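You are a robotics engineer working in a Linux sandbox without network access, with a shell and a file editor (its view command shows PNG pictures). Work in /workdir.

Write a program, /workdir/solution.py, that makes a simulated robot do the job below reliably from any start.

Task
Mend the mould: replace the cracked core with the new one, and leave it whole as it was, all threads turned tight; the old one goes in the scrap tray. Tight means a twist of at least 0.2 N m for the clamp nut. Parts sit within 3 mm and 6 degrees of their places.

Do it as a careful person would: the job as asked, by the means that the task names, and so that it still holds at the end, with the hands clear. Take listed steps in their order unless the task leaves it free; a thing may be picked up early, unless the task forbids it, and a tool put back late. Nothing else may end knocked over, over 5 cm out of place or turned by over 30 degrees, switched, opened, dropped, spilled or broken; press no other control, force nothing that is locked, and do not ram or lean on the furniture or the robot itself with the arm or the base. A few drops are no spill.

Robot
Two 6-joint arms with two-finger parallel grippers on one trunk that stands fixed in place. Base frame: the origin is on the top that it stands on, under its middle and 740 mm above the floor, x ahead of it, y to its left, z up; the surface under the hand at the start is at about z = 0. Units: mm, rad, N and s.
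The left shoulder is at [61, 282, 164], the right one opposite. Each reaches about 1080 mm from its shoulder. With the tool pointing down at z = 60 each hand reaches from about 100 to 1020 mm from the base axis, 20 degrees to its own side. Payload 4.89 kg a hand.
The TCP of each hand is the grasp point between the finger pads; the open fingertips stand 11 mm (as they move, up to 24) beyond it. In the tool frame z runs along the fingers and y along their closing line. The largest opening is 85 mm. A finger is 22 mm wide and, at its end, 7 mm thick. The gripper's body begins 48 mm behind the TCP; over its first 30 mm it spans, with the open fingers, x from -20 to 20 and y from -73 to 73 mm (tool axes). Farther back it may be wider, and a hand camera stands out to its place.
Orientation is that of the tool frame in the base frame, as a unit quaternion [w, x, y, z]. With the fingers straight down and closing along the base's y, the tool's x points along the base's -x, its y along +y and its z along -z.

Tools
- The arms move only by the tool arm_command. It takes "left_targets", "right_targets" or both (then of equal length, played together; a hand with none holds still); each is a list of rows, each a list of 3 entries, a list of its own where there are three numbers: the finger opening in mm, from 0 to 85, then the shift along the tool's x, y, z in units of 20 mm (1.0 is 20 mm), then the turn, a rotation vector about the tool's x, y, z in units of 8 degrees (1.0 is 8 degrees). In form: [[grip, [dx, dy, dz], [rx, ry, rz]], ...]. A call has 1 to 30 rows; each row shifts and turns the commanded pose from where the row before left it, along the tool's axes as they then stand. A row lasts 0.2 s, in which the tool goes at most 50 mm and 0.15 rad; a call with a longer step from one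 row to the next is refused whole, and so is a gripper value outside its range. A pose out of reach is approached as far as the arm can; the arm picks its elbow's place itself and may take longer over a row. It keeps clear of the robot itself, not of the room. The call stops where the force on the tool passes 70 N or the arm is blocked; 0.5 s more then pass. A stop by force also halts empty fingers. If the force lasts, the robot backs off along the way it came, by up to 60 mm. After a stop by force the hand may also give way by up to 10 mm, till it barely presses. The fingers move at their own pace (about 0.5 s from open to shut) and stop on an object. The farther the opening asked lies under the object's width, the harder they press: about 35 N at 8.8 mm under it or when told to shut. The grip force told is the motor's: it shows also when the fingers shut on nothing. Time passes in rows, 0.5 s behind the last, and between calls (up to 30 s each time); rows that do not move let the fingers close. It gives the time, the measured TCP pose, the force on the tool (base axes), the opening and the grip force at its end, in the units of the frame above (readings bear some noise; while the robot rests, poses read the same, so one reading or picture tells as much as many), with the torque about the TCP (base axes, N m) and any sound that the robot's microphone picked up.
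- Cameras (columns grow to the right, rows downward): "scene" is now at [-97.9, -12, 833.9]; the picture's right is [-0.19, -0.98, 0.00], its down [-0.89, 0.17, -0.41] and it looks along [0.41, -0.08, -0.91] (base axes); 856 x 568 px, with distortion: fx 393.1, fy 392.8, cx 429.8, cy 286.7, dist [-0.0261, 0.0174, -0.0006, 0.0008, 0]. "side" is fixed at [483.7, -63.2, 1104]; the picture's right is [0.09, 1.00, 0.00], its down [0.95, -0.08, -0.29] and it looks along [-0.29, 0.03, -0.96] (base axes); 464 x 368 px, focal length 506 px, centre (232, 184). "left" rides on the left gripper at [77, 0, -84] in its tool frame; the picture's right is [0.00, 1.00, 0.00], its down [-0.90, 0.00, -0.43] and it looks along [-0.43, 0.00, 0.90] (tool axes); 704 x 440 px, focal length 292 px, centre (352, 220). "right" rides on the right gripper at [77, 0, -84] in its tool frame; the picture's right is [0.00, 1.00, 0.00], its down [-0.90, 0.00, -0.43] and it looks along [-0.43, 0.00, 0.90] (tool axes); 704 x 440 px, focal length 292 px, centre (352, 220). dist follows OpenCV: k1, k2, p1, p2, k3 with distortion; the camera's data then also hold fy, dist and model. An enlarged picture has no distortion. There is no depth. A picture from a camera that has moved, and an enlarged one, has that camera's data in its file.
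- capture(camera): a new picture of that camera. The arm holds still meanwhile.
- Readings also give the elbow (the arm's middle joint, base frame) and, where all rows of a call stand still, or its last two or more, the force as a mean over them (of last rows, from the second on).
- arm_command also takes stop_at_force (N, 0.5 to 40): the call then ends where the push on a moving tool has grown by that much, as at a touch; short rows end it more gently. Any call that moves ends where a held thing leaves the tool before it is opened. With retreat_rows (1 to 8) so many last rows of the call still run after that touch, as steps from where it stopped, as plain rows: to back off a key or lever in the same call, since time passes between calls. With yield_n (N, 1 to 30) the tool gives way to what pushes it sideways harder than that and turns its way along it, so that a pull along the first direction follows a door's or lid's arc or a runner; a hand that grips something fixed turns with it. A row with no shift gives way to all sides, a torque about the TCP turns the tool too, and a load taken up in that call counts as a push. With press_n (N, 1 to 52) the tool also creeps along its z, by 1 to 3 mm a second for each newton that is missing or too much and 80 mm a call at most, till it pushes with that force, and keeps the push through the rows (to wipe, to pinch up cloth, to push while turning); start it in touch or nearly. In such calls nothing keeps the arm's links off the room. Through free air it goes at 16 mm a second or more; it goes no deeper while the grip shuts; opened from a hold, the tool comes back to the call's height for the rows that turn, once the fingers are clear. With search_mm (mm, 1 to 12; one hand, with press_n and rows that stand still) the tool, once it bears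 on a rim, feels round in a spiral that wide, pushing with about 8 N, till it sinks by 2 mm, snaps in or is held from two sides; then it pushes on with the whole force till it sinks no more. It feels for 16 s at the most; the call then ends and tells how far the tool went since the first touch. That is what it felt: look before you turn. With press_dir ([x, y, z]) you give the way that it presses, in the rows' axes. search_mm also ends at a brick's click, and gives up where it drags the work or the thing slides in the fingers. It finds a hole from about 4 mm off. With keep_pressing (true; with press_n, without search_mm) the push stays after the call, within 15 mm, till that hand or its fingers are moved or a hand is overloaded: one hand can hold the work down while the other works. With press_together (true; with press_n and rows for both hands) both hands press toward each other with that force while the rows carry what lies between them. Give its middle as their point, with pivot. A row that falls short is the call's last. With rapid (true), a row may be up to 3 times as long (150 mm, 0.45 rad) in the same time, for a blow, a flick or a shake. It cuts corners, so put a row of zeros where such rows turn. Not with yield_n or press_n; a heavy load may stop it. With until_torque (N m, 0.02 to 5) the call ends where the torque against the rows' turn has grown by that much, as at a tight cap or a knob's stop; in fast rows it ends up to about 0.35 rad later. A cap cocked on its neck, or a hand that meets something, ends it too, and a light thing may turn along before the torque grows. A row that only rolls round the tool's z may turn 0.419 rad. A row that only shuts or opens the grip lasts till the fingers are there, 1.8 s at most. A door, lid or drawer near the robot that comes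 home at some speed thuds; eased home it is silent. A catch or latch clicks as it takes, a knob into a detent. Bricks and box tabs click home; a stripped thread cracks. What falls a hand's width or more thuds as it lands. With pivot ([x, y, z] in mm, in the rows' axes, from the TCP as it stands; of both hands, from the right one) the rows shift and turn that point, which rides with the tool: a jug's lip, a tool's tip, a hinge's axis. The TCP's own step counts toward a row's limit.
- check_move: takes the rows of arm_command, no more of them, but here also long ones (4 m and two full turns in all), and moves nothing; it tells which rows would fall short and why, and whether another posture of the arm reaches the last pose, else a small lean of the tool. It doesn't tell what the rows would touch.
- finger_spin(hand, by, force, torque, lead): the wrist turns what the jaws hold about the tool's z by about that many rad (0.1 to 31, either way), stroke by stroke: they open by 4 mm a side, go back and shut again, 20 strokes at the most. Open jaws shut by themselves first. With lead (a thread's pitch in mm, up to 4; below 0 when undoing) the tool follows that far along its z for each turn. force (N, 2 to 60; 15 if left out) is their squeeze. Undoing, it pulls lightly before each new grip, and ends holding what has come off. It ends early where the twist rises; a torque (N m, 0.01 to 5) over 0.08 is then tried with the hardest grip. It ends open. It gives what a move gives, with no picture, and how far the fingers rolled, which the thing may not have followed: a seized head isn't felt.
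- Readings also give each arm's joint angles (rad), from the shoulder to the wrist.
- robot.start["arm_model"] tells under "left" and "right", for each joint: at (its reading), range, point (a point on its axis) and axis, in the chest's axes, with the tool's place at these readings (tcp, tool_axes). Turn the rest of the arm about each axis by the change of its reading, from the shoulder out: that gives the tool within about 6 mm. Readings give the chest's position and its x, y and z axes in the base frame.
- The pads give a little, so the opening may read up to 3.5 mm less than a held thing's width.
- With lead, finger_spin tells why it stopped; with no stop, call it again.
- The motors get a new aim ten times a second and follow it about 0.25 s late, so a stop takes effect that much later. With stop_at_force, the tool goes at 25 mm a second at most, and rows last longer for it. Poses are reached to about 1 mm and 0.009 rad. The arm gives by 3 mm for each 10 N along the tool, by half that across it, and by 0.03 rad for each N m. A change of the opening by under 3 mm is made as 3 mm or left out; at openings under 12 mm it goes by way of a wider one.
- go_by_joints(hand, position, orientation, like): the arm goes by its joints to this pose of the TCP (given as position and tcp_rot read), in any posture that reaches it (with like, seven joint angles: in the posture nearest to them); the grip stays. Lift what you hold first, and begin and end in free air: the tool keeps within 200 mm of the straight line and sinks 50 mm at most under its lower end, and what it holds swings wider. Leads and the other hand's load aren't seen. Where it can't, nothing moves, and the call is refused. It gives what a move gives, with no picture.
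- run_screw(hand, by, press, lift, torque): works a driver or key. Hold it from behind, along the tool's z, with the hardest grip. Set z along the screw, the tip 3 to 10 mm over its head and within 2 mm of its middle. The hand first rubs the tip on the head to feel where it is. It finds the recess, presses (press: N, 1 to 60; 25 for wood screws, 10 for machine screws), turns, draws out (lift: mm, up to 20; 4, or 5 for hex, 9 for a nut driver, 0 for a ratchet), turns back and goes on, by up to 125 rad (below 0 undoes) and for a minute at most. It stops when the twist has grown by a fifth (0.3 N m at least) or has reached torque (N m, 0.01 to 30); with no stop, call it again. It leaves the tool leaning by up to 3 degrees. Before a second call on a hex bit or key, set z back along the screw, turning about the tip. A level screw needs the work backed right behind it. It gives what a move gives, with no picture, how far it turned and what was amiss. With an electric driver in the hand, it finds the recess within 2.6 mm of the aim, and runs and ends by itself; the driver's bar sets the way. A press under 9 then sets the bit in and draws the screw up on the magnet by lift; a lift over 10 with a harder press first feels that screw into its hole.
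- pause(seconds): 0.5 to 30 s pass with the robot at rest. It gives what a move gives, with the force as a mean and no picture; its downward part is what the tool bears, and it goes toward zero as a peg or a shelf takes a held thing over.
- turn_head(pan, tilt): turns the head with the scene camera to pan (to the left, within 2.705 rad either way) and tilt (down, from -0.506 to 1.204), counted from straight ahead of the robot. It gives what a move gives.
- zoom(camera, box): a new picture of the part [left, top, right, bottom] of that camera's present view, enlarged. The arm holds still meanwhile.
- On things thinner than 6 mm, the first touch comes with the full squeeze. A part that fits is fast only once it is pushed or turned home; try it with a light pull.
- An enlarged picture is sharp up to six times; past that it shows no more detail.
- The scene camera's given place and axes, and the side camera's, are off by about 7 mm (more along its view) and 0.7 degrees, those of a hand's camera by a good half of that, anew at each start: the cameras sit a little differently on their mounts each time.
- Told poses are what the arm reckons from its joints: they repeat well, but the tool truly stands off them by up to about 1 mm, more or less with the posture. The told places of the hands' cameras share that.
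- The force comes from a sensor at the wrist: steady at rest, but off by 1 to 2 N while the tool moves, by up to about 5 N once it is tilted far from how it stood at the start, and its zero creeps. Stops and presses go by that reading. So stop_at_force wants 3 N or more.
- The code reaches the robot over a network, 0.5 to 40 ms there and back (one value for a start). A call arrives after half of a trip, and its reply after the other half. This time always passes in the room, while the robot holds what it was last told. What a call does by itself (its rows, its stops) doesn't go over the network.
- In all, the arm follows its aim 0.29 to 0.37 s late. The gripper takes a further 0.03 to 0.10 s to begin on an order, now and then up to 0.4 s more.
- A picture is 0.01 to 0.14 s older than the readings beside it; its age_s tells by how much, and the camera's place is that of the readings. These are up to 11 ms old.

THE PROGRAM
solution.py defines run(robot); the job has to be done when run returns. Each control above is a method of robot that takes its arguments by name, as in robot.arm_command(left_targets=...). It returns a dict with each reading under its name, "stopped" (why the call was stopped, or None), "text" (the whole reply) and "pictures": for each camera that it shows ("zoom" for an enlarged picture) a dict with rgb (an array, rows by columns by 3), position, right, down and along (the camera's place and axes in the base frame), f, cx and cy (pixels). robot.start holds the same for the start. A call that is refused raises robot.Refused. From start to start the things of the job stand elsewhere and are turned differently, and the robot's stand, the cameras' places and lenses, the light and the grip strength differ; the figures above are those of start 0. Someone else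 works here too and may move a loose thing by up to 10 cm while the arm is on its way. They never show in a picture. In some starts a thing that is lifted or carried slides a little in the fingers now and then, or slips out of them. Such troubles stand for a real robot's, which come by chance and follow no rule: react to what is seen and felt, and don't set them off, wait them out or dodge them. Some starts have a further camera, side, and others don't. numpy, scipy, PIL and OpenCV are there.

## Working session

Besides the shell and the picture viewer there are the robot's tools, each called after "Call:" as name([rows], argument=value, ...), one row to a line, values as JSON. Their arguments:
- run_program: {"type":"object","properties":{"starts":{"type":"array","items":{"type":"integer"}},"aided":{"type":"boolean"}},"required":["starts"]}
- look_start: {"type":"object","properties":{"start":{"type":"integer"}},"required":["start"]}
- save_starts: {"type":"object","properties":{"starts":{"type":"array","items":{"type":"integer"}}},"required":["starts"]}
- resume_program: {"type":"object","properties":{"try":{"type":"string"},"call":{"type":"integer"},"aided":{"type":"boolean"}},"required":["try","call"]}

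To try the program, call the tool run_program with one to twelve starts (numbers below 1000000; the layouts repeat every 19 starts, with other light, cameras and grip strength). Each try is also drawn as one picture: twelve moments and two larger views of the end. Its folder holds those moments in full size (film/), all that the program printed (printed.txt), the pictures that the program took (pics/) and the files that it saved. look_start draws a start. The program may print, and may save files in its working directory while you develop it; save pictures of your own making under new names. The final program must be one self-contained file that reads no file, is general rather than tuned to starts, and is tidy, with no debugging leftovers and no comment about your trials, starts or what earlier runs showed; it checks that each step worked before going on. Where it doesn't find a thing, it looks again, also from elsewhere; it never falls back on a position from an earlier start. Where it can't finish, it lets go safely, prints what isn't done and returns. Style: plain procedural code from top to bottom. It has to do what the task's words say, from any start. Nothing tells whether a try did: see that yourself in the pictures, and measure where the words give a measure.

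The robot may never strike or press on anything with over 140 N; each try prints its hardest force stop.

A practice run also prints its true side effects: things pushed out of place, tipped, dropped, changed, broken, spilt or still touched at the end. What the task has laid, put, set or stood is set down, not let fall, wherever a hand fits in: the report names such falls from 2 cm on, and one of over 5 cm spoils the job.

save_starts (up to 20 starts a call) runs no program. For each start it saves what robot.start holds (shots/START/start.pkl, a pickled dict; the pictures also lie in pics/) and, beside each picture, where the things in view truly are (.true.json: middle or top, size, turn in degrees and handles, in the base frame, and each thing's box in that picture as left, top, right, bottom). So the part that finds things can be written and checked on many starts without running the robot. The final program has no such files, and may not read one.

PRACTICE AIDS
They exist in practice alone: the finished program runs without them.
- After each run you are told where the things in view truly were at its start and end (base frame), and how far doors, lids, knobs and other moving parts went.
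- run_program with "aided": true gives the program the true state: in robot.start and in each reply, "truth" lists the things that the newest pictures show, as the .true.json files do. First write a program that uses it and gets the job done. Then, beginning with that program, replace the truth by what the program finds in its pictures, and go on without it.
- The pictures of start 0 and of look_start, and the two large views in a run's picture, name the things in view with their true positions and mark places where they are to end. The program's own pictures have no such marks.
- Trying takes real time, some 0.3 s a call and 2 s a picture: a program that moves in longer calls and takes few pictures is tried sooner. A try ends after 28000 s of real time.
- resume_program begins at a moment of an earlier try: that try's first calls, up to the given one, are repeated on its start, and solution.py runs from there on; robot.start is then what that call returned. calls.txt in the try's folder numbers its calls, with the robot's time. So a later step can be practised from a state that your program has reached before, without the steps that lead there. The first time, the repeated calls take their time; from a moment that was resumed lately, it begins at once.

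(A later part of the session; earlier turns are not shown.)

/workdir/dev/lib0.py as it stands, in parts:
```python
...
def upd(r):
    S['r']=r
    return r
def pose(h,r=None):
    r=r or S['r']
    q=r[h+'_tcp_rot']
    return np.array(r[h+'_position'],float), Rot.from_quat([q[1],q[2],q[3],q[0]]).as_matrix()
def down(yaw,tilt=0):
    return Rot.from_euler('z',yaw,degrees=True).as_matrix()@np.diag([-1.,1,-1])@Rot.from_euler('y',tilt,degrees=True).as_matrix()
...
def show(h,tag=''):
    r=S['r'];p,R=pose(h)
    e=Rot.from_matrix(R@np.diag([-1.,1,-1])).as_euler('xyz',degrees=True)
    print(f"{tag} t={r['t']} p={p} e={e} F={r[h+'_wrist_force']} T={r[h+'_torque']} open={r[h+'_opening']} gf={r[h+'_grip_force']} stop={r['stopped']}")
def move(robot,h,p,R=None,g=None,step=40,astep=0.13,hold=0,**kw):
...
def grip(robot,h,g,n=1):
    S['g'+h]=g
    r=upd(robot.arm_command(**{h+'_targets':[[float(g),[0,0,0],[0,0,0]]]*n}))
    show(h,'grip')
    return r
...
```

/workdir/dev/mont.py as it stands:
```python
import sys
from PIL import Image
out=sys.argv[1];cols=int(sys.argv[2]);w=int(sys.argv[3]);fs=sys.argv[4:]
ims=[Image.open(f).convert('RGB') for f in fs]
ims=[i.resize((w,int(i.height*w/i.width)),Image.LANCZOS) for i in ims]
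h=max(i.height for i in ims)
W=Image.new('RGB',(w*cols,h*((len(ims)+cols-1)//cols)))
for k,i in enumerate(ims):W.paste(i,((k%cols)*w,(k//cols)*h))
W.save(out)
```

Call:
run_program(starts=[0], aided=true)

```text
start 0: the program ran to its end; ended at 553 s after 55 calls; force stops 0; side effects: none; picture: runs/004_start0/film.png
truly, at the start (base frame, mm): new core middle [175.0, 134.0, 13.0], turned -77.0 degrees; cavity plate middle [275.0, 50.0, 83.0], turned -90.0 degrees; sprue bush middle [275.0, 50.0, 94.0], turned -90.0 degrees; locating ring middle [275.0, 50.0, 104.0], turned -90.0 degrees; guide bush middle [275.0, 118.0, 89.0], turned -90.0 degrees; guide bush middle [275.0, -18.0, 89.0], turned -90.0 degrees; clamp nut middle [275.0, 118.0, 114.0], turned -90.0 degrees; clamp nut middle [275.0, -18.0, 114.0], turned -90.0 degrees; scrap tray top [370.0, -290.0, 4.0], turned -90.0 degrees; leaflet middle [485.0, 64.0, 133.0], turned -91.0 degrees; scrap tray middle [370.0, -290.0, 16.0], turned -90.0 degrees
truly, at the end (base frame, mm): new core middle [175.0, 134.0, 13.0], turned -77.0 degrees; cavity plate middle [275.0, 50.0, 83.0], turned -90.0 degrees; sprue bush middle [275.0, 50.0, 94.0], turned -90.0 degrees; locating ring middle [275.0, 50.0, 104.0], turned -90.0 degrees; guide bush middle [275.0, 118.0, 89.0], turned -90.0 degrees; guide bush middle [275.0, -18.0, 89.0], turned -90.0 degrees; clamp nut middle [170.0, -149.0, 8.0], turned -96.0 degrees; clamp nut middle [250.0, -150.0, 8.0], turned 89.0 degrees; scrap tray top [370.0, -290.0, 4.0], turned -90.0 degrees; scrap tray middle [370.0, -290.0, 16.0], turned -90.0 degrees; leaflet middle [485.0, 64.0, 133.0], turned -91.0 degrees
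275.0, 118.0, 116.0], 'size': [28.0, 28.0, 15.0], 'yaw': 30.0, 'tilt': 0, 'foot_top_z': [109.0, 124.0]}, {'name': 'clamp nut', 'centre': [250.0, -150.0, 8.0], 'size': [28.0, 28.0, 15.0], 'yaw': 89.0, 'tilt': 0, 'foot_top_z': [0.0, 15.0]}]
   >> fingers rolled: -15.708 | strokes: 6
spin t=405.2 p=[275.6 118.4 139.3] e=[   0.13   -0.39 -150.34] F=[0.0, 0.5, 0.6] T=[-0.08, 0.01, 0.0] open=41.6 gf=0.0 stop=None
[{'name': 'clamp nut', 'centre': [275.0, 118.0, 120.0], 'size': [28.0, 28.0, 15.0], 'yaw': -150.0, 'tilt': 0, 'foot_top_z': [112.0, 127.0]}, {'name': 'clamp nut', 'centre': [250.0, -150.0, 8.0], 'size': [28.0, 28.0, 15.0], 'yaw': 89.0, 'tilt': 0, 'foot_top_z': [0.0, 15.0]}]
   >> fingers rolled: -10.786 | strokes: 6
spin t=476.9 p=[275.4 118.3 142.4] e=[  0.71   0.39 106.84] F=[0.1, 0.6, 0.6] T=[-0.08, 0.03, 0.02] open=41.6 gf=0.0 stop=None
[{'name': 'clamp nut', 'centre': [275.0, 118.0, 121.0], 'size': [28.0, 28.0, 15.0], 'yaw': 73.0, 'tilt': 0, 'foot_top_z': [114.0, 129.0]}, {'name': 'clamp nut', 'centre': [250.0, -150.0, 8.0], 'size': [28.0, 28.0, 15.0], 'yaw': 89.0, 'tilt': 0, 'foot_top_z': [0.0, 15.0]}]
   >> fingers rolled: -5.917 | strokes: 8
spin t=543.2 p=[275.9 117.9 143.8] e=[  1.28   0.97 105.54] F=[-0.2, 0.8, 0.9] T=[-0.12, -0.03, 0.01] open=41.6 gf=0.0 stop=None
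[{'name': 'clamp nut', 'centre': [275.0, 118.0, 121.0], 'size': [28.0, 28.0, 15.0], 'yaw': -80.0, 'tilt': 0, 'foot_top_z': [114.0, 129.0]}, {'name': 'clamp nut', 'centre': [250.0, -150.0, 8.0], 'size': [28.0, 28.0, 15.0], 'yaw': 89.0, 'tilt': 0, 'foot_top_z': [0.0, 15.0]}]
move t=545.1 p=[276.  117.7 173.6] e=[  1.28   0.97 105.54] F=[-0.2, 0.8, -0.7] T=[-0.11, -0.02, 0.0] open=27.6 gf=23.2 stop=None
move t=547.4 p=[ 170.7 -150.1  189.9] e=[ 0.16 -0.   90.16] F=[0.3, 1.4, 0.0] T=[-0.2, 0.05, 0.02] open=27.6 gf=23.5 stop=None
move t=548.8 p=[ 169.7 -150.1   35.3] e=[ 0.16 -0.   90.16] F=[0.0, 0.6, 0.3] T=[-0.1, 0.01, 0.02] open=27.6 gf=23.9 stop=None
move t=550.2 p=[ 170.  -149.8   31.6] e=[ 0.16 -0.   90.16] F=[-0.1, 1.3, 1.1] T=[-0.16, -0.03, 0.01] open=27.6 gf=24.0 stop=stopped in row 4 (right hand): the force on the tool changed by as much as was asked; the commanded pose now lies on the row's line, as far along as the tool got
grip t=551.4 p=[ 170.  -149.8   31.5] e=[ 0.16 -0.   90.16] F=[-0.3, 1.1, 0.9] T=[-0.16, -0.03, 0.03] open=44.4 gf=0.1 stop=None
move t=553.0 p=[ 169.1 -150.4  190.3] e=[-0.24 -0.08 89.84] F=[0.2, 0.9, 0.2] T=[-0.12, 0.03, 0.0] open=44.4 gf=0.0 stop=None
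```

```bash
cd /workdir; d=$(ls -d runs/* | tail -1); cat $d/printed.txt | cut -c1-420
```

```text
move t=2.5 p=[ 249.7 -150.2  355.3] e=[ 0.   -0.23 -0.11] F=[0.5, 0.7, 0.1] T=[-0.08, 0.07, -0.01] open=85.1 gf=0.0 stop=None
move t=5.6 p=[ 248.9 -149.3   33.1] e=[0. 0. 0.] F=[0.1, 0.6, 0.0] T=[-0.08, 0.03, 0.0] open=85.1 gf=0.1 stop=None
move t=8.7 p=[ 250.  -149.6   10.9] e=[0. 0. 0.] F=[0.8, 0.7, 1.3] T=[-0.09, 0.05, 0.01] open=85.1 gf=0.2 stop=stopped in row 13 (right hand): the force on the tool changed by as much as was asked; the commanded pose now lies on the row's line, as far along as the tool got
   >> right joints allow a turn about the tool's z of: [2.443, -3.491] | stopped in row 13 (right hand): the force on the tool changed by as much as was asked; the commanded pose now lies on the row's line, as far along as the tool got
pause t=9.8 p=[ 249.9 -149.6   11. ] e=[0. 0. 0.] F=[0.6, 0.7, 0.9] T=[-0.11, 0.05, 0.0] open=85.1 gf=0.4 stop=None
move t=11.2 p=[ 250.6 -149.8   32.2] e=[0.11 0.11 0.  ] F=[0.2, 0.4, -0.6] T=[-0.06, 0.02, -0.01] open=55.9 gf=0.1 stop=None
move t=13.4 p=[ 250.5 -149.9   20. ] e=[0.   0.11 0.  ] F=[0.6, 0.5, 0.7] T=[-0.08, 0.06, 0.0] open=55.9 gf=0.1 stop=stopped in row 8 (right hand): the force on the tool changed by as much as was asked; the commanded pose now lies on the row's line, as far along as the tool got
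   >> right joints allow a turn about the tool's z of: [2.443, -3.491] | stopped in row 8 (right hand): the force on the tool changed by as much as was asked; the commanded pose now lies on the row's line, as far along as the tool got
pause t=14.4 p=[ 250.5 -149.9   20. ] e=[0.   0.11 0.  ] F=[0.4, 0.4, 0.7] T=[-0.07, 0.04, -0.01] open=55.9 gf=0.0 stop=None
move t=15.9 p=[ 249.4 -149.9   31.8] e=[0.   0.11 0.  ] F=[1.1, 0.8, 0.0] T=[-0.13, 0.16, -0.01] open=40.0 gf=0.1 stop=None
move t=17.8 p=[ 250.1 -149.7   22.6] e=[0.   0.11 0.  ] F=[0.2, 0.8, 1.1] T=[-0.14, -0.01, 0.01] open=40.0 gf=0.1 stop=stopped in row 7 (right hand): the force on the tool changed by as much as was asked; the commanded pose now lies on the row's line, as far along as the tool got
   >> right joints allow a turn about the tool's z of: [2.443, -3.491] | stopped in row 7 (right hand): the force on the tool changed by as much as was asked; the commanded pose now lies on the row's line, as far along as the tool got
pause t=18.8 p=[ 250.1 -149.6   22.6] e=[0.   0.11 0.  ] F=[0.0, 0.8, 0.3] T=[-0.14, -0.01, 0.02] open=40.0 gf=0.0 stop=None
move t=20.2 p=[ 250.1 -150.4   31.8] e=[0.   0.11 0.  ] F=[0.4, 0.4, -0.8] T=[-0.06, 0.06, 0.0] open=28.3 gf=0.0 stop=None
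move t=22.0 p=[ 250.2 -150.6   23.8] e=[0.   0.11 0.  ] F=[0.2, 0.5, 0.5] T=[-0.08, 0.01, -0.01] open=28.3 gf=0.0 stop=stopped in row 6 (right hand): the force on the tool changed by as much as was asked; the commanded pose now lies on the row's line, as far along as the tool got
   >> right joints allow a turn about the tool's z of: [2.443, -3.491] | stopped in row 6 (right hand): the force on the tool changed by as much as was asked; the commanded pose now lies on the row's line, as far along as the tool got
pause t=23.1 p=[ 250.2 -150.6   23.8] e=[0.   0.11 0.  ] F=[0.3, 0.4, 0.5] T=[-0.07, 0.02, 0.0] open=28.3 gf=0.0 stop=None
move t=24.5 p=[ 250.  -149.5   31.9] e=[-0.11 -0.34  0.  ] F=[0.5, 0.3, 0.3] T=[-0.03, 0.07, 0.0] open=10.3 gf=0.0 stop=None
move t=26.2 p=[ 250.  -149.6   24.9] e=[-0.11 -0.34  0.  ] F=[0.8, 0.4, 0.7] T=[-0.08, 0.08, 0.0] open=10.3 gf=0.1 stop=stopped in row 6 (right hand): the force on the tool changed by as much as was asked; the commanded pose now lies on the row's line, as far along as the tool got
   >> right joints allow a turn about the tool's z of: [2.443, -3.491] | stopped in row 6 (right hand): the force on the tool changed by as much as was asked; the commanded pose now lies on the row's line, as far along as the tool got
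pause t=27.2 p=[ 250.  -149.6   24.9] e=[-0.11 -0.46  0.  ] F=[0.5, 0.3, 0.6] T=[-0.08, 0.06, 0.0] open=10.3 gf=0.0 stop=None
move t=30.5 p=[ 250.1 -150.5  199.8] e=[ 0.24 -0.08 90.  ] F=[0.0, 0.4, -0.6] T=[-0.06, 0.0, 0.01] open=45.3 gf=0.1 stop=None
move t=31.9 p=[275.3 -18.5 169.8] e=[ 0.32  0.16 89.92] F=[0.7, 0.2, 0.2] T=[-0.01, 0.11, 0.0] open=45.3 gf=0.0 stop=None
move t=33.8 p=[275.3 -17.7 132.7] e=[-0.32 -0.   89.84] F=[0.1, 0.7, 0.3] T=[-0.11, 0.02, 0.01] open=45.3 gf=0.0 stop=None
grip t=35.3 p=[275.3 -17.7 132.8] e=[-0.32 -0.   89.84] F=[0.0, 1.1, 0.3] T=[-0.14, 0.01, 0.0] open=27.6 gf=23.8 stop=None
   >> fingers rolled: -14.486 | strokes: 6
spin t=100.5 p=[275.1 -18.3 135.2] e=[  -0.58   -0.01 -160.19] F=[0.3, 0.8, -0.3] T=[-0.11, 0.05, -0.02] open=41.6 gf=0.1 stop=None
[{'name': 'clamp nut', 'centre': [275.0, 118.0, 114.0], 'size': [28.0, 28.0, 15.0], 'yaw': -90.0, 'tilt': 0, 'foot_top_z': [106.0, 121.0]}, {'name': 'clamp nut', 'centre': [275.0, -18.0, 116.0], 'size': [28.0, 28.0, 15.0], 'yaw': 20.0, 'tilt': 0, 'foot_top_z': [109.0, 124.0]}]
   >> fingers rolled: -12.566 | strokes: 5
spin t=163.8 p=[275.3 -18.  137.4] e=[  -0.15   -0.21 -159.96] F=[0.1, 0.3, 0.5] T=[-0.05, 0.03, 0.01] open=41.6 gf=0.2 stop=None
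[{'name': 'clamp nut', 'centre': [275.0, 118.0, 114.0], 'size': [28.0, 28.0, 15.0], 'yaw': -90.0, 'tilt': 0, 'foot_top_z': [106.0, 121.0]}, {'name': 'clamp nut', 'centre': [275.0, -18.0, 119.0], 'size': [28.0, 28.0, 15.0], 'yaw': 20.0, 'tilt': 0, 'foot_top_z': [111.0, 126.0]}]
   >> fingers rolled: -12.566 | strokes: 5
spin t=227.1 p=[275.5 -17.6 140. ] e=[   0.68   -0.12 -160.55] F=[0.1, 0.7, 0.9] T=[-0.09, 0.01, 0.01] open=41.6 gf=0.1 stop=None
[{'name': 'clamp nut', 'centre': [275.0, 118.0, 114.0], 'size': [28.0, 28.0, 15.0], 'yaw': -90.0, 'tilt': 0, 'foot_top_z': [106.0, 121.0]}, {'name': 'clamp nut', 'centre': [275.0, -18.0, 121.0], 'size': [28.0, 28.0, 15.0], 'yaw': 19.0, 'tilt': 0, 'foot_top_z': [114.0, 129.0]}]
   >> fingers rolled: -3.142 | strokes: 2 | stopped: it has come off its thread and is still held
spin t=244.8 p=[274.7 -17.5 145.5] e=[   0.6     0.13 -160.66] F=[0.2, 0.7, -0.6] T=[-0.09, 0.03, 0.0] open=27.6 gf=35.0 stop=it has come off its thread and is still held
[{'name': 'clamp nut', 'centre': [275.0, 118.0, 114.0], 'size': [28.0, 28.0, 15.0], 'yaw': -90.0, 'tilt': 0, 'foot_top_z': [106.0, 121.0]}, {'name': 'clamp nut', 'centre': [275.0, -18.0, 126.0], 'size': [28.0, 28.0, 15.0], 'yaw': -161.0, 'tilt': 1, 'foot_top_z': [119.0, 134.0]}]
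move t=246.7 p=[274.5 -17.7 175.4] e=[   0.6     0.13 -160.66] F=[-0.1, 0.5, -1.0] T=[-0.09, -0.02, 0.0] open=27.6 gf=21.5 stop=None
move t=250.3 p=[ 250.8 -149.8  190.2] e=[ 0.08  0.08 90.16] F=[0.4, 0.8, -0.8] T=[-0.12, 0.06, 0.01] open=27.6 gf=21.4 stop=None
move t=251.8 p=[ 249.8 -150.4   35.1] e=[ 0.08  0.08 90.32] F=[0.7, 0.6, 0.1] T=[-0.08, 0.11, 0.01] open=27.6 gf=21.7 stop=None
move t=253.7 p=[ 250.  -150.1   26.5] e=[ 0.08  0.08 89.84] F=[0.3, 0.8, 0.5] T=[-0.08, 0.01, -0.01] open=27.6 gf=22.4 stop=stopped in row 7 (right hand): the force on the tool changed by as much as was asked; the commanded pose now lies on the row's line, as far along as the tool got
grip t=254.9 p=[ 250.  -150.1   26.5] e=[ 0.08  0.08 89.84] F=[0.2, 0.6, 0.1] T=[-0.08, 0.03, 0.0] open=44.9 gf=0.1 stop=None
move t=256.6 p=[ 249.3 -150.6  190.6] e=[-0.32 -0.16 89.84] F=[0.1, 0.8, 0.0] T=[-0.12, 0.01, -0.02] open=44.9 gf=0.1 stop=None
move t=258.6 p=[274.2 118.8 169.1] e=[ 0.16  0.16 90.16] F=[0.2, -0.2, 0.0] T=[0.05, 0.03, 0.01] open=44.9 gf=0.0 stop=None
move t=260.5 p=[274.9 117.7 132.9] e=[ 0.24 -0.08 90.16] F=[0.1, 0.0, 0.7] T=[0.0, 0.02, 0.02] open=44.9 gf=0.0 stop=None
grip t=262.0 p=[275.2 117.4 133. ] e=[ 0.   -0.49 89.84] F=[0.1, 0.2, 0.4] T=[-0.02, -0.02, 0.0] open=27.6 gf=24.0 stop=None
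   >> fingers rolled: -14.661 | strokes: 6
spin t=328.3 p=[275.5 117.9 136.7] e=[   0.02   -0.36 -149.98] F=[-0.1, 0.6, 0.3] T=[-0.09, -0.02, 0.01] open=41.6 gf=0.1 stop=None
[{'name': 'clamp nut', 'centre': [275.0, 118.0, 116.0], 'size': [28.0, 28.0, 15.0], 'yaw': 30.0, 'tilt': 0, 'foot_top_z': [109.0, 124.0]}, {'name': 'clamp nut', 'centre': [250.0, -150.0, 8.0], 'size': [28.0, 28.0, 15.0], 'yaw': 89.0, 'tilt': 0, 'foot_top_z': [0.0, 15.0]}]
   >> fingers rolled: -15.708 | strokes: 6
spin t=405.2 p=[275.6 118.4 139.3] e=[   0.13   -0.39 -150.34] F=[0.0, 0.5, 0.6] T=[-0.08, 0.01, 0.0] open=41.6 gf=0.0 stop=None
[{'name': 'clamp nut', 'centre': [275.0, 118.0, 120.0], 'size': [28.0, 28.0, 15.0], 'yaw': -150.0, 'tilt': 0, 'foot_top_z': [112.0, 127.0]}, {'name': 'clamp nut', 'centre': [250.0, -150.0, 8.0], 'size': [28.0, 28.0, 15.0], 'yaw': 89.0, 'tilt': 0, 'foot_top_z': [0.0, 15.0]}]
   >> fingers rolled: -10.786 | strokes: 6
spin t=476.9 p=[275.4 118.3 142.4] e=[  0.71   0.39 106.84] F=[0.1, 0.6, 0.6] T=[-0.08, 0.03, 0.02] open=41.6 gf=0.0 stop=None
[{'name': 'clamp nut', 'centre': [275.0, 118.0, 121.0], 'size': [28.0, 28.0, 15.0], 'yaw': 73.0, 'tilt': 0, 'foot_top_z': [114.0, 129.0]}, {'name': 'clamp nut', 'centre': [250.0, -150.0, 8.0], 'size': [28.0, 28.0, 15.0], 'yaw': 89.0, 'tilt': 0, 'foot_top_z': [0.0, 15.0]}]
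   >> fingers rolled: -5.917 | strokes: 8
spin t=543.2 p=[275.9 117.9 143.8] e=[  1.28   0.97 105.54] F=[-0.2, 0.8, 0.9] T=[-0.12, -0.03, 0.01] open=41.6 gf=0.0 stop=None
[{'name': 'clamp nut', 'centre': [275.0, 118.0, 121.0], 'size': [28.0, 28.0, 15.0], 'yaw': -80.0, 'tilt': 0, 'foot_top_z': [114.0, 129.0]}, {'name': 'clamp nut', 'centre': [250.0, -150.0, 8.0], 'size': [28.0, 28.0, 15.0], 'yaw': 89.0, 'tilt': 0, 'foot_top_z': [0.0, 15.0]}]
move t=545.1 p=[276.  117.7 173.6] e=[  1.28   0.97 105.54] F=[-0.2, 0.8, -0.7] T=[-0.11, -0.02, 0.0] open=27.6 gf=23.2 stop=None
move t=547.4 p=[ 170.7 -150.1  189.9] e=[ 0.16 -0.   90.16] F=[0.3, 1.4, 0.0] T=[-0.2, 0.05, 0.02] open=27.6 gf=23.5 stop=None
move t=548.8 p=[ 169.7 -150.1   35.3] e=[ 0.16 -0.   90.16] F=[0.0, 0.6, 0.3] T=[-0.1, 0.01, 0.02] open=27.6 gf=23.9 stop=None
move t=550.2 p=[ 170.  -149.8   31.6] e=[ 0.16 -0.   90.16] F=[-0.1, 1.3, 1.1] T=[-0.16, -0.03, 0.01] open=27.6 gf=24.0 stop=stopped in row 4 (right hand): the force on the tool changed by as much as was asked; the commanded pose now lies on the row's line, as far along as the tool got
grip t=551.4 p=[ 170.  -149.8   31.5] e=[ 0.16 -0.   90.16] F=[-0.3, 1.1, 0.9] T=[-0.16, -0.03, 0.03] open=44.4 gf=0.1 stop=None
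move t=553.0 p=[ 169.1 -150.4  190.3] e=[-0.24 -0.08 89.84] F=[0.2, 0.9, 0.2] T=[-0.12, 0.03, 0.0] open=44.4 gf=0.0 stop=None
```

```bash
cd /workdir/dev; cat >> lib0.py <<'EOF'
def tr(robot,*names,cam='right'):
    r=robot.capture(camera=cam)
    for t in r['truth']:
        if 'centre' in t and (not names or t['name'] in names): print('     truth',t['name'],t['centre'],t['size'],t['yaw'],t['tilt'],t['foot_top_z'])
    return r
def zoomat(robot,h,P,half):
    p,R=pose(h)
    q=R.T@(np.array(P,float)-p)-[77,0,-84]
    z=q@[-.4306,0,.9025]
    u=352+292.3*q[1]/z;v=220+292.3*(q@[-.9025,0,-.4306])/z
    w=292.3*half/z
    return robot.zoom(camera=h,box=[int(max(0,u-w*1.6)),int(max(0,v-w)),int(min(704,u+w*1.6)),int(min(440,v+w))])
EOF
cat > e3.py <<'EOF'
def run(robot):
    upd(robot.start)
    c=np.array([275,50,83.])
    h='right'
    move(robot,h,[c[0],c[1],190],down(90),80)
    zoomat(robot,h,[275,-18,110],25)
    zoomat(robot,h,[170,-149,10],25)
    move(robot,h,[c[0],c[1],94],down(90),80,step=15,hold=2)
    grip(robot,h,0,3)
    robot.capture(camera='right')
    for z in (98,104,110,120,130,140,150,160,175):
        move(robot,h,[c[0],c[1],z],down(90),step=3,hold=2)
    tr(robot)
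    robot.zoom(camera='scene',box=[310,215,430,325])
    move(robot,h,[c[0],c[1]-180,175],down(0))
    move(robot,h,[c[0]+40,c[1]-210,175],down(0))
    upd(robot.pause(seconds=1));show(h)
    move(robot,h,[250,-250,175],down(90))
    move(robot,h,[230,-280,175],down(0))
    move(robot,h,[230,-280,35],down(0))
    move(robot,h,[230,-280,15],down(0),step=2,stop_at_force=8)
    upd(robot.pause(seconds=1));show(h)
    grip(robot,h,80,2)
    move(robot,h,[230,-280,200],down(0))
    for y in (0,90,180):
        move(robot,h,[c[0],c[1],160],down(y),85)
        tr(robot)
        zoomat(robot,h,[c[0],c[1],85],35)
EOF
cat lib0.py e3.py > ../solution.py
```

```text
(no output)
```

Call:
resume_program(try="004_start0", call=55, aided=true)

```text
start 0: the program crashed; ended at 555 s after 3 calls; force stops 0; side effects: none; picture: runs/005_start0/film.png
truly, at the start (base frame, mm): new core middle [175.0, 134.0, 13.0], turned -77.0 degrees; cavity plate middle [275.0, 50.0, 83.0], turned -90.0 degrees; sprue bush middle [275.0, 50.0, 94.0], turned -90.0 degrees; locating ring middle [275.0, 50.0, 104.0], turned -90.0 degrees; guide bush middle [275.0, 118.0, 89.0], turned -90.0 degrees; guide bush middle [275.0, -18.0, 89.0], turned -90.0 degrees; clamp nut middle [275.0, 118.0, 114.0], turned -90.0 degrees; clamp nut middle [275.0, -18.0, 114.0], turned -90.0 degrees; scrap tray top [370.0, -290.0, 4.0], turned -90.0 degrees; leaflet middle [485.0, 64.0, 133.0], turned -91.0 degrees; scrap tray middle [370.0, -290.0, 16.0], turned -90.0 degrees
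truly, at the end (base frame, mm): new core middle [175.0, 134.0, 13.0], turned -77.0 degrees; cavity plate middle [275.0, 50.0, 83.0], turned -90.0 degrees; sprue bush middle [275.0, 50.0, 94.0], turned -90.0 degrees; locating ring middle [275.0, 50.0, 104.0], turned -90.0 degrees; guide bush middle [275.0, 118.0, 89.0], turned -90.0 degrees; guide bush middle [275.0, -18.0, 89.0], turned -90.0 degrees; clamp nut middle [170.0, -149.0, 8.0], turned -96.0 degrees; clamp nut middle [250.0, -150.0, 8.0], turned 89.0 degrees; scrap tray top [370.0, -290.0, 4.0], turned -90.0 degrees; leaflet middle [485.0, 64.0, 133.0], turned -91.0 degrees; scrap tray middle [370.0, -290.0, 16.0], turned -90.0 degrees
move t=554.9 p=[275.2  50.2 189.4] e=[-0.08  0.24 89.84] F=[-0.5, 0.7, 0.9] T=[-0.1, -0.07, 0.01] open=80.7 gf=0.0 stop=None
Traceback (most recent call last):
  File "solution.py", line 66, in run
    zoomat(robot,h,[170,-149,10],25)
    ~~~~~~^^^^^^^^^^^^^^^^^^^^^^^^^^
  File "solution.py", line 59, in zoomat
    return robot.zoom(camera=h,box=[int(max(0,u-w*1.6)),int(max(0,v-w)),int(min(704,u+w*1.6)),int(min(440,v+w))])
           ~~~~~~~~~~^^^^^^^^^^^^^^^^^^^^^^^^^^^^^^^^^^^^^^^^^^^^^^^^^^^^^^^^^^^^^^^^^^^^^^^^^^^^^^^^^^^^^^^^^^^^
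Refused: -92 is not a number from 0 to 440
```

```bash
cd /workdir; d=$(ls -d runs/* | tail -1); cat $d/printed.txt | cut -c1-220 | head -40; ls $d/pics/*.png
```

```text
move t=554.9 p=[275.2  50.2 189.4] e=[-0.08  0.24 89.84] F=[-0.5, 0.7, 0.9] T=[-0.1, -0.07, 0.01] open=80.7 gf=0.0 stop=None
Traceback (most recent call last):
  File "solution.py", line 66, in run
    zoomat(robot,h,[170,-149,10],25)
    ~~~~~~^^^^^^^^^^^^^^^^^^^^^^^^^^
  File "solution.py", line 59, in zoomat
    return robot.zoom(camera=h,box=[int(max(0,u-w*1.6)),int(max(0,v-w)),int(min(704,u+w*1.6)),int(min(440,v+w))])
           ~~~~~~~~~~^^^^^^^^^^^^^^^^^^^^^^^^^^^^^^^^^^^^^^^^^^^^^^^^^^^^^^^^^^^^^^^^^^^^^^^^^^^^^^^^^^^^^^^^^^^^
Refused: -92 is not a number from 0 to 440
runs/005_start0/pics/072_zoom.png
```

```bash
cd /workdir/dev; sed -i '/\[170,-149,10\]/d' e3.py; cat lib0.py e3.py > ../solution.py
```

```text
(no output)
```

Call:
resume_program(try="004_start0", call=55, aided=true)

```text
start 0: the program ran to its end; ended at 612 s after 36 calls; force stops 0; side effects: none; picture: runs/006_start0/film.png
truly, at the start (base frame, mm): new core middle [175.0, 134.0, 13.0], turned -77.0 degrees; cavity plate middle [275.0, 50.0, 83.0], turned -90.0 degrees; sprue bush middle [275.0, 50.0, 94.0], turned -90.0 degrees; locating ring middle [275.0, 50.0, 104.0], turned -90.0 degrees; guide bush middle [275.0, 118.0, 89.0], turned -90.0 degrees; guide bush middle [275.0, -18.0, 89.0], turned -90.0 degrees; clamp nut middle [275.0, 118.0, 114.0], turned -90.0 degrees; clamp nut middle [275.0, -18.0, 114.0], turned -90.0 degrees; scrap tray top [370.0, -290.0, 4.0], turned -90.0 degrees; leaflet middle [485.0, 64.0, 133.0], turned -91.0 degrees; scrap tray middle [370.0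, -290.0, 16.0], turned -90.0 degrees
truly, at the end (base frame, mm): sound core middle [275.0, 76.0, 73.0], turned -90.0 degrees; new core middle [175.0, 134.0, 13.0], turned -77.0 degrees; cavity plate middle [229.0, -281.0, 13.0], turned 180.0 degrees; sprue bush middle [229.0, -281.0, 24.0], turned 169.0 degrees; locating ring middle [228.0, -281.0, 34.0], turned 177.0 degrees; guide bush middle [298.0, -281.0, 19.0], turned 168.0 degrees; guide bush middle [161.0, -280.0, 19.0], turned -169.0 degrees; clamp nut middle [170.0, -149.0, 8.0], turned -96.0 degrees; clamp nut middle [250.0, -150.0, 8.0], turned 89.0 degrees; cracked core middle [275.0, 24.0, 73.0], turned -90.0 degrees; scrap tray top [370.0, -290.0, 4.0], turned -90.0 degrees; leaflet middle [485.0, 64.0, 133.0], turned -91.0 degrees; scrap tray middle [370.0, -290.0, 16.0], turned -90.0 degrees
    truth cracked core [275.0, 24.0, 73.0] [30.0, 30.0, 26.0] -90.0 0 [60.0, 86.0]
     truth leaflet [485.0, 64.0, 133.0] [420.0, 193.0, 265.0] -91.0 0 [0.0, 265.0]
     truth scrap tray [370.0, -290.0, 16.0] [130.0, 100.0, 32.0] -90.0 0 [0.0, 32.0]
move t=608.7 p=[274.7  49.8 160. ] e=[-0.08  0.08 89.92] F=[-0.3, 1.4, 0.6] T=[-0.21, -0.04, 0.0] open=85.1 gf=0.1 stop=None
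     truth sound core [275.0, 76.0, 73.0] [30.0, 30.0, 26.0] -90.0 0 [60.0, 86.0]
     truth new core [175.0, 134.0, 13.0] [30.0, 30.0, 26.0] -77.0 0 [0.0, 26.0]
     truth cavity plate [229.0, -281.0, 13.0] [170.0, 56.0, 26.0] 180.0 0 [0.0, 26.0]
     truth sprue bush [229.0, -281.0, 24.0] [26.0, 26.0, 45.0] 169.0 0 [1.0, 46.0]
     truth locating ring [228.0, -281.0, 34.0] [54.0, 54.0, 15.0] 177.0 0 [26.0, 41.0]
     truth guide bush [298.0, -281.0, 19.0] [29.0, 29.0, 34.0] 168.0 0 [2.0, 36.0]
     truth guide bush [161.0, -280.0, 19.0] [29.0, 29.0, 34.0] -169.0 0 [2.0, 36.0]
     truth clamp nut [170.0, -149.0, 8.0] [28.0, 28.0, 15.0] -96.0 0 [0.0, 15.0]
     truth clamp nut [250.0, -150.0, 8.0] [28.0, 28.0, 15.0] 89.0 0 [0.0, 15.0]
     truth cracked core [275.0, 24.0, 73.0] [30.0, 30.0, 26.0] -90.0 0 [60.0, 86.0]
     truth leaflet [485.0, 64.0, 133.0] [420.0, 193.0, 265.0] -91.0 0 [0.0, 265.0]
     truth scrap tray [370.0, -290.0, 16.0] [130.0, 100.0, 32.0] -90.0 0 [0.0, 32.0]
move t=612.0 p=[275.1  49.8 160.1] e=[ -0.     0.11 179.77] F=[-0.1, 1.0, 0.8] T=[-0.17, 0.0, -0.01] open=85.1 gf=0.1 stop=None
     truth sound core [275.0, 76.0, 73.0] [30.0, 30.0, 26.0] -90.0 0 [60.0, 86.0]
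     truth new core [175.0, 134.0, 13.0] [30.0, 30.0, 26.0] -77.0 0 [0.0, 26.0]
     truth cavity plate [229.0, -281.0, 13.0] [170.0, 56.0, 26.0] 180.0 0 [0.0, 26.0]
     truth sprue bush [229.0, -281.0, 24.0] [26.0, 26.0, 45.0] 169.0 0 [1.0, 46.0]
     truth locating ring [228.0, -281.0, 34.0] [54.0, 54.0, 15.0] 177.0 0 [26.0, 41.0]
     truth guide bush [298.0, -281.0, 19.0] [29.0, 29.0, 34.0] 168.0 0 [2.0, 36.0]
     truth guide bush [161.0, -280.0, 19.0] [29.0, 29.0, 34.0] -169.0 0 [2.0, 36.0]
     truth clamp nut [170.0, -149.0, 8.0] [28.0, 28.0, 15.0] -96.0 0 [0.0, 15.0]
     truth clamp nut [250.0, -150.0, 8.0] [28.0, 28.0, 15.0] 89.0 0 [0.0, 15.0]
     truth cracked core [275.0, 24.0, 73.0] [30.0, 30.0, 26.0] -90.0 0 [60.0, 86.0]
     truth leaflet [485.0, 64.0, 133.0] [420.0, 193.0, 265.0] -91.0 0 [0.0, 265.0]
     truth scrap tray [370.0, -290.0, 16.0] [130.0, 100.0, 32.0] -90.0 0 [0.0, 32.0]
```

```bash
cd /workdir; d=$(ls -d runs/* | tail -1); cat $d/printed.txt | cut -c1-220 | head -36; ls $d/pics/*.png
```

```text
move t=554.9 p=[275.2  50.3 189.3] e=[-0.08  0.24 89.84] F=[-0.3, 0.7, 0.9] T=[-0.1, -0.05, 0.01] open=80.5 gf=0.0 stop=None
move t=557.4 p=[275.7  50.3  94.8] e=[ 0.32 -0.16 90.4 ] F=[-0.2, 1.1, 0.8] T=[-0.15, -0.01, 0.03] open=80.5 gf=0.0 stop=None
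grip t=559.1 p=[275.5  50.3  95. ] e=[ 0.24 -0.08 89.84] F=[-3.7, -0.7, 4.9] T=[-0.25, -0.21, -0.04] open=55.9 gf=35.1 stop=None
move t=560.5 p=[275.3  50.2  95.1] e=[-0.   -0.16 90.4 ] F=[-0.3, -0.2, -2.2] T=[-0.4, 0.35, -0.11] open=55.9 gf=35.0 stop=None
move t=562.2 p=[274.8  49.9 103.5] e=[-0.08 -0.08 89.84] F=[0.4, 0.9, -9.6] T=[-0.13, 0.06, 0.02] open=55.9 gf=34.4 stop=None
move t=563.9 p=[274.6  49.7 112.8] e=[-0.08 -0.08 89.84] F=[0.1, 1.2, -9.9] T=[-0.11, -0.02, 0.02] open=55.9 gf=35.1 stop=None
move t=565.5 p=[274.7  49.7 120.5] e=[-0.08 -0.08 89.84] F=[-0.1, 1.2, -9.5] T=[-0.15, -0.04, 0.02] open=55.9 gf=35.1 stop=None
move t=567.4 p=[274.8  50.8 129.8] e=[-0.08  0.41 90.49] F=[0.3, 1.2, -9.8] T=[-0.15, 0.05, 0.0] open=55.9 gf=34.8 stop=None
move t=569.2 p=[275.7  49.7 139.6] e=[-0.16 -0.   89.92] F=[0.2, 1.1, -9.8] T=[-0.15, 0.05, -0.01] open=55.9 gf=34.7 stop=None
move t=571.1 p=[274.6  49.7 150.5] e=[ 0.49 -0.16 89.92] F=[0.0, 1.0, -9.5] T=[-0.15, 0.0, 0.0] open=55.9 gf=34.8 stop=None
move t=572.9 p=[275.   50.5 160. ] e=[ 0.    0.   89.84] F=[0.1, 1.0, -9.6] T=[-0.16, 0.02, 0.01] open=55.9 gf=35.3 stop=None
move t=575.2 p=[275.7  50.  174.4] e=[ 0.    0.   89.84] F=[0.0, 1.0, -9.3] T=[-0.15, 0.0, -0.01] open=55.9 gf=35.4 stop=None
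     truth new core [175.0, 134.0, 13.0] [30.0, 30.0, 26.0] -77.0 0 [0.0, 26.0]
     truth cavity plate [275.0, 50.0, 163.0] [170.0, 56.0, 26.0] -90.0 0 [149.0, 176.0]
     truth sprue bush [275.0, 50.0, 173.0] [26.0, 26.0, 45.0] -90.0 0 [151.0, 196.0]
     truth locating ring [275.0, 50.0, 183.0] [54.0, 54.0, 15.0] -90.0 0 [175.0, 191.0]
     truth guide bush [276.0, 118.0, 168.0] [29.0, 29.0, 34.0] -91.0 0 [151.0, 186.0]
     truth guide bush [276.0, -18.0, 169.0] [29.0, 29.0, 34.0] -91.0 0 [152.0, 186.0]
     truth clamp nut [170.0, -149.0, 8.0] [28.0, 28.0, 15.0] -96.0 0 [0.0, 15.0]
     truth clamp nut [250.0, -150.0, 8.0] [28.0, 28.0, 15.0] 89.0 0 [0.0, 15.0]
     truth leaflet [485.0, 64.0, 133.0] [420.0, 193.0, 265.0] -91.0 0 [0.0, 265.0]
     truth scrap tray [370.0, -290.0, 16.0] [130.0, 100.0, 32.0] -90.0 0 [0.0, 32.0]
move t=578.5 p=[ 275.4 -129.6  174.4] e=[-0.   -0.34  0.34] F=[0.1, 1.1, -8.9] T=[-0.15, 0.03, 0.0] open=55.9 gf=35.1 stop=None
move t=579.6 p=[ 315.6 -160.9  175.1] e=[-0.23  0.34 -0.12] F=[-0.3, 1.3, -9.3] T=[-0.19, -0.04, 0.02] open=55.9 gf=34.8 stop=None
 t=581.1 p=[ 315.4 -160.8  175.1] e=[-0.23  0.34 -0.12] F=[-0.2, 1.1, -9.1] T=[-0.14, -0.03, 0.0] open=55.9 gf=34.6 stop=None
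move t=584.3 p=[ 250.6 -249.6  174.8] e=[ 0.  0. 90.] F=[0.3, 1.3, -9.4] T=[-0.19, 0.07, 0.01] open=55.9 gf=34.5 stop=None
move t=587.6 p=[ 229.6 -280.4  174.8] e=[ 0.34 -0.    0.34] F=[0.5, 0.8, -9.4] T=[-0.11, 0.09, 0.02] open=55.9 gf=34.2 stop=None
move t=588.8 p=[ 229.8 -280.2   99.1] e=[-0.23 -0.   -0.11] F=[0.0, 0.7, -9.0] T=[-0.12, 0.02, 0.01] open=55.9 gf=34.7 stop=None
move t=598.7 p=[ 229.6 -280.3   98.9] e=[-0.23 -0.   -0.11] F=[0.0, 0.9, -8.9] T=[-0.15, 0.02, 0.02] open=55.9 gf=34.8 stop=None
 t=600.3 p=[ 229.6 -280.3   98.9] e=[-0.23 -0.   -0.11] F=[0.1, 0.9, -8.8] T=[-0.15, 0.04, 0.02] open=55.9 gf=35.0 stop=None
grip t=601.5 p=[ 230.1 -280.4   98.5] e=[-0.23 -0.   -0.11] F=[0.3, 0.7, 0.9] T=[-0.11, 0.08, 0.01] open=79.6 gf=0.1 stop=None
move t=602.8 p=[ 229.7 -280.4  199.5] e=[ 0.46 -0.23 -0.12] F=[-0.3, 1.3, 0.3] T=[-0.19, -0.03, -0.01] open=80.0 gf=0.1 stop=None
move t=605.4 p=[274.   50.9 158.7] e=[-0.34  0.12  0.34] F=[0.0, 0.5, 0.9] T=[-0.08, -0.01, 0.0] open=85.1 gf=0.0 stop=None
     truth sound core [275.0, 76.0, 73.0] [30.0, 30.0, 26.0] -90.0 0 [60.0, 86.0]
     truth new core [175.0, 134.0, 13.0] [30.0, 30.0, 26.0] -77.0 0 [0.0, 26.0]
     truth cavity plate [229.0, -281.0, 13.0] [170.0, 56.0, 26.0] 180.0 0 [0.0, 26.0]
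runs/006_start0/pics/073_zoom.png
runs/006_start0/pics/076_right.png
runs/006_start0/pics/086_right.png
runs/006_start0/pics/087_zoom.png
runs/006_start0/pics/101_right.png
runs/006_start0/pics/102_zoom.png
runs/006_start0/pics/104_right.png
runs/006_start0/pics/105_zoom.png
runs/006_start0/pics/108_right.png
runs/006_start0/pics/109_zoom.png
```

```bash
cd /workdir; python3 dev/mont.py pics/m.png 2 800 runs/006_start0/pics/{073_zoom,076_right,087_zoom,102_zoom,105_zoom,109_zoom}.png
```

```text
(no output)
```

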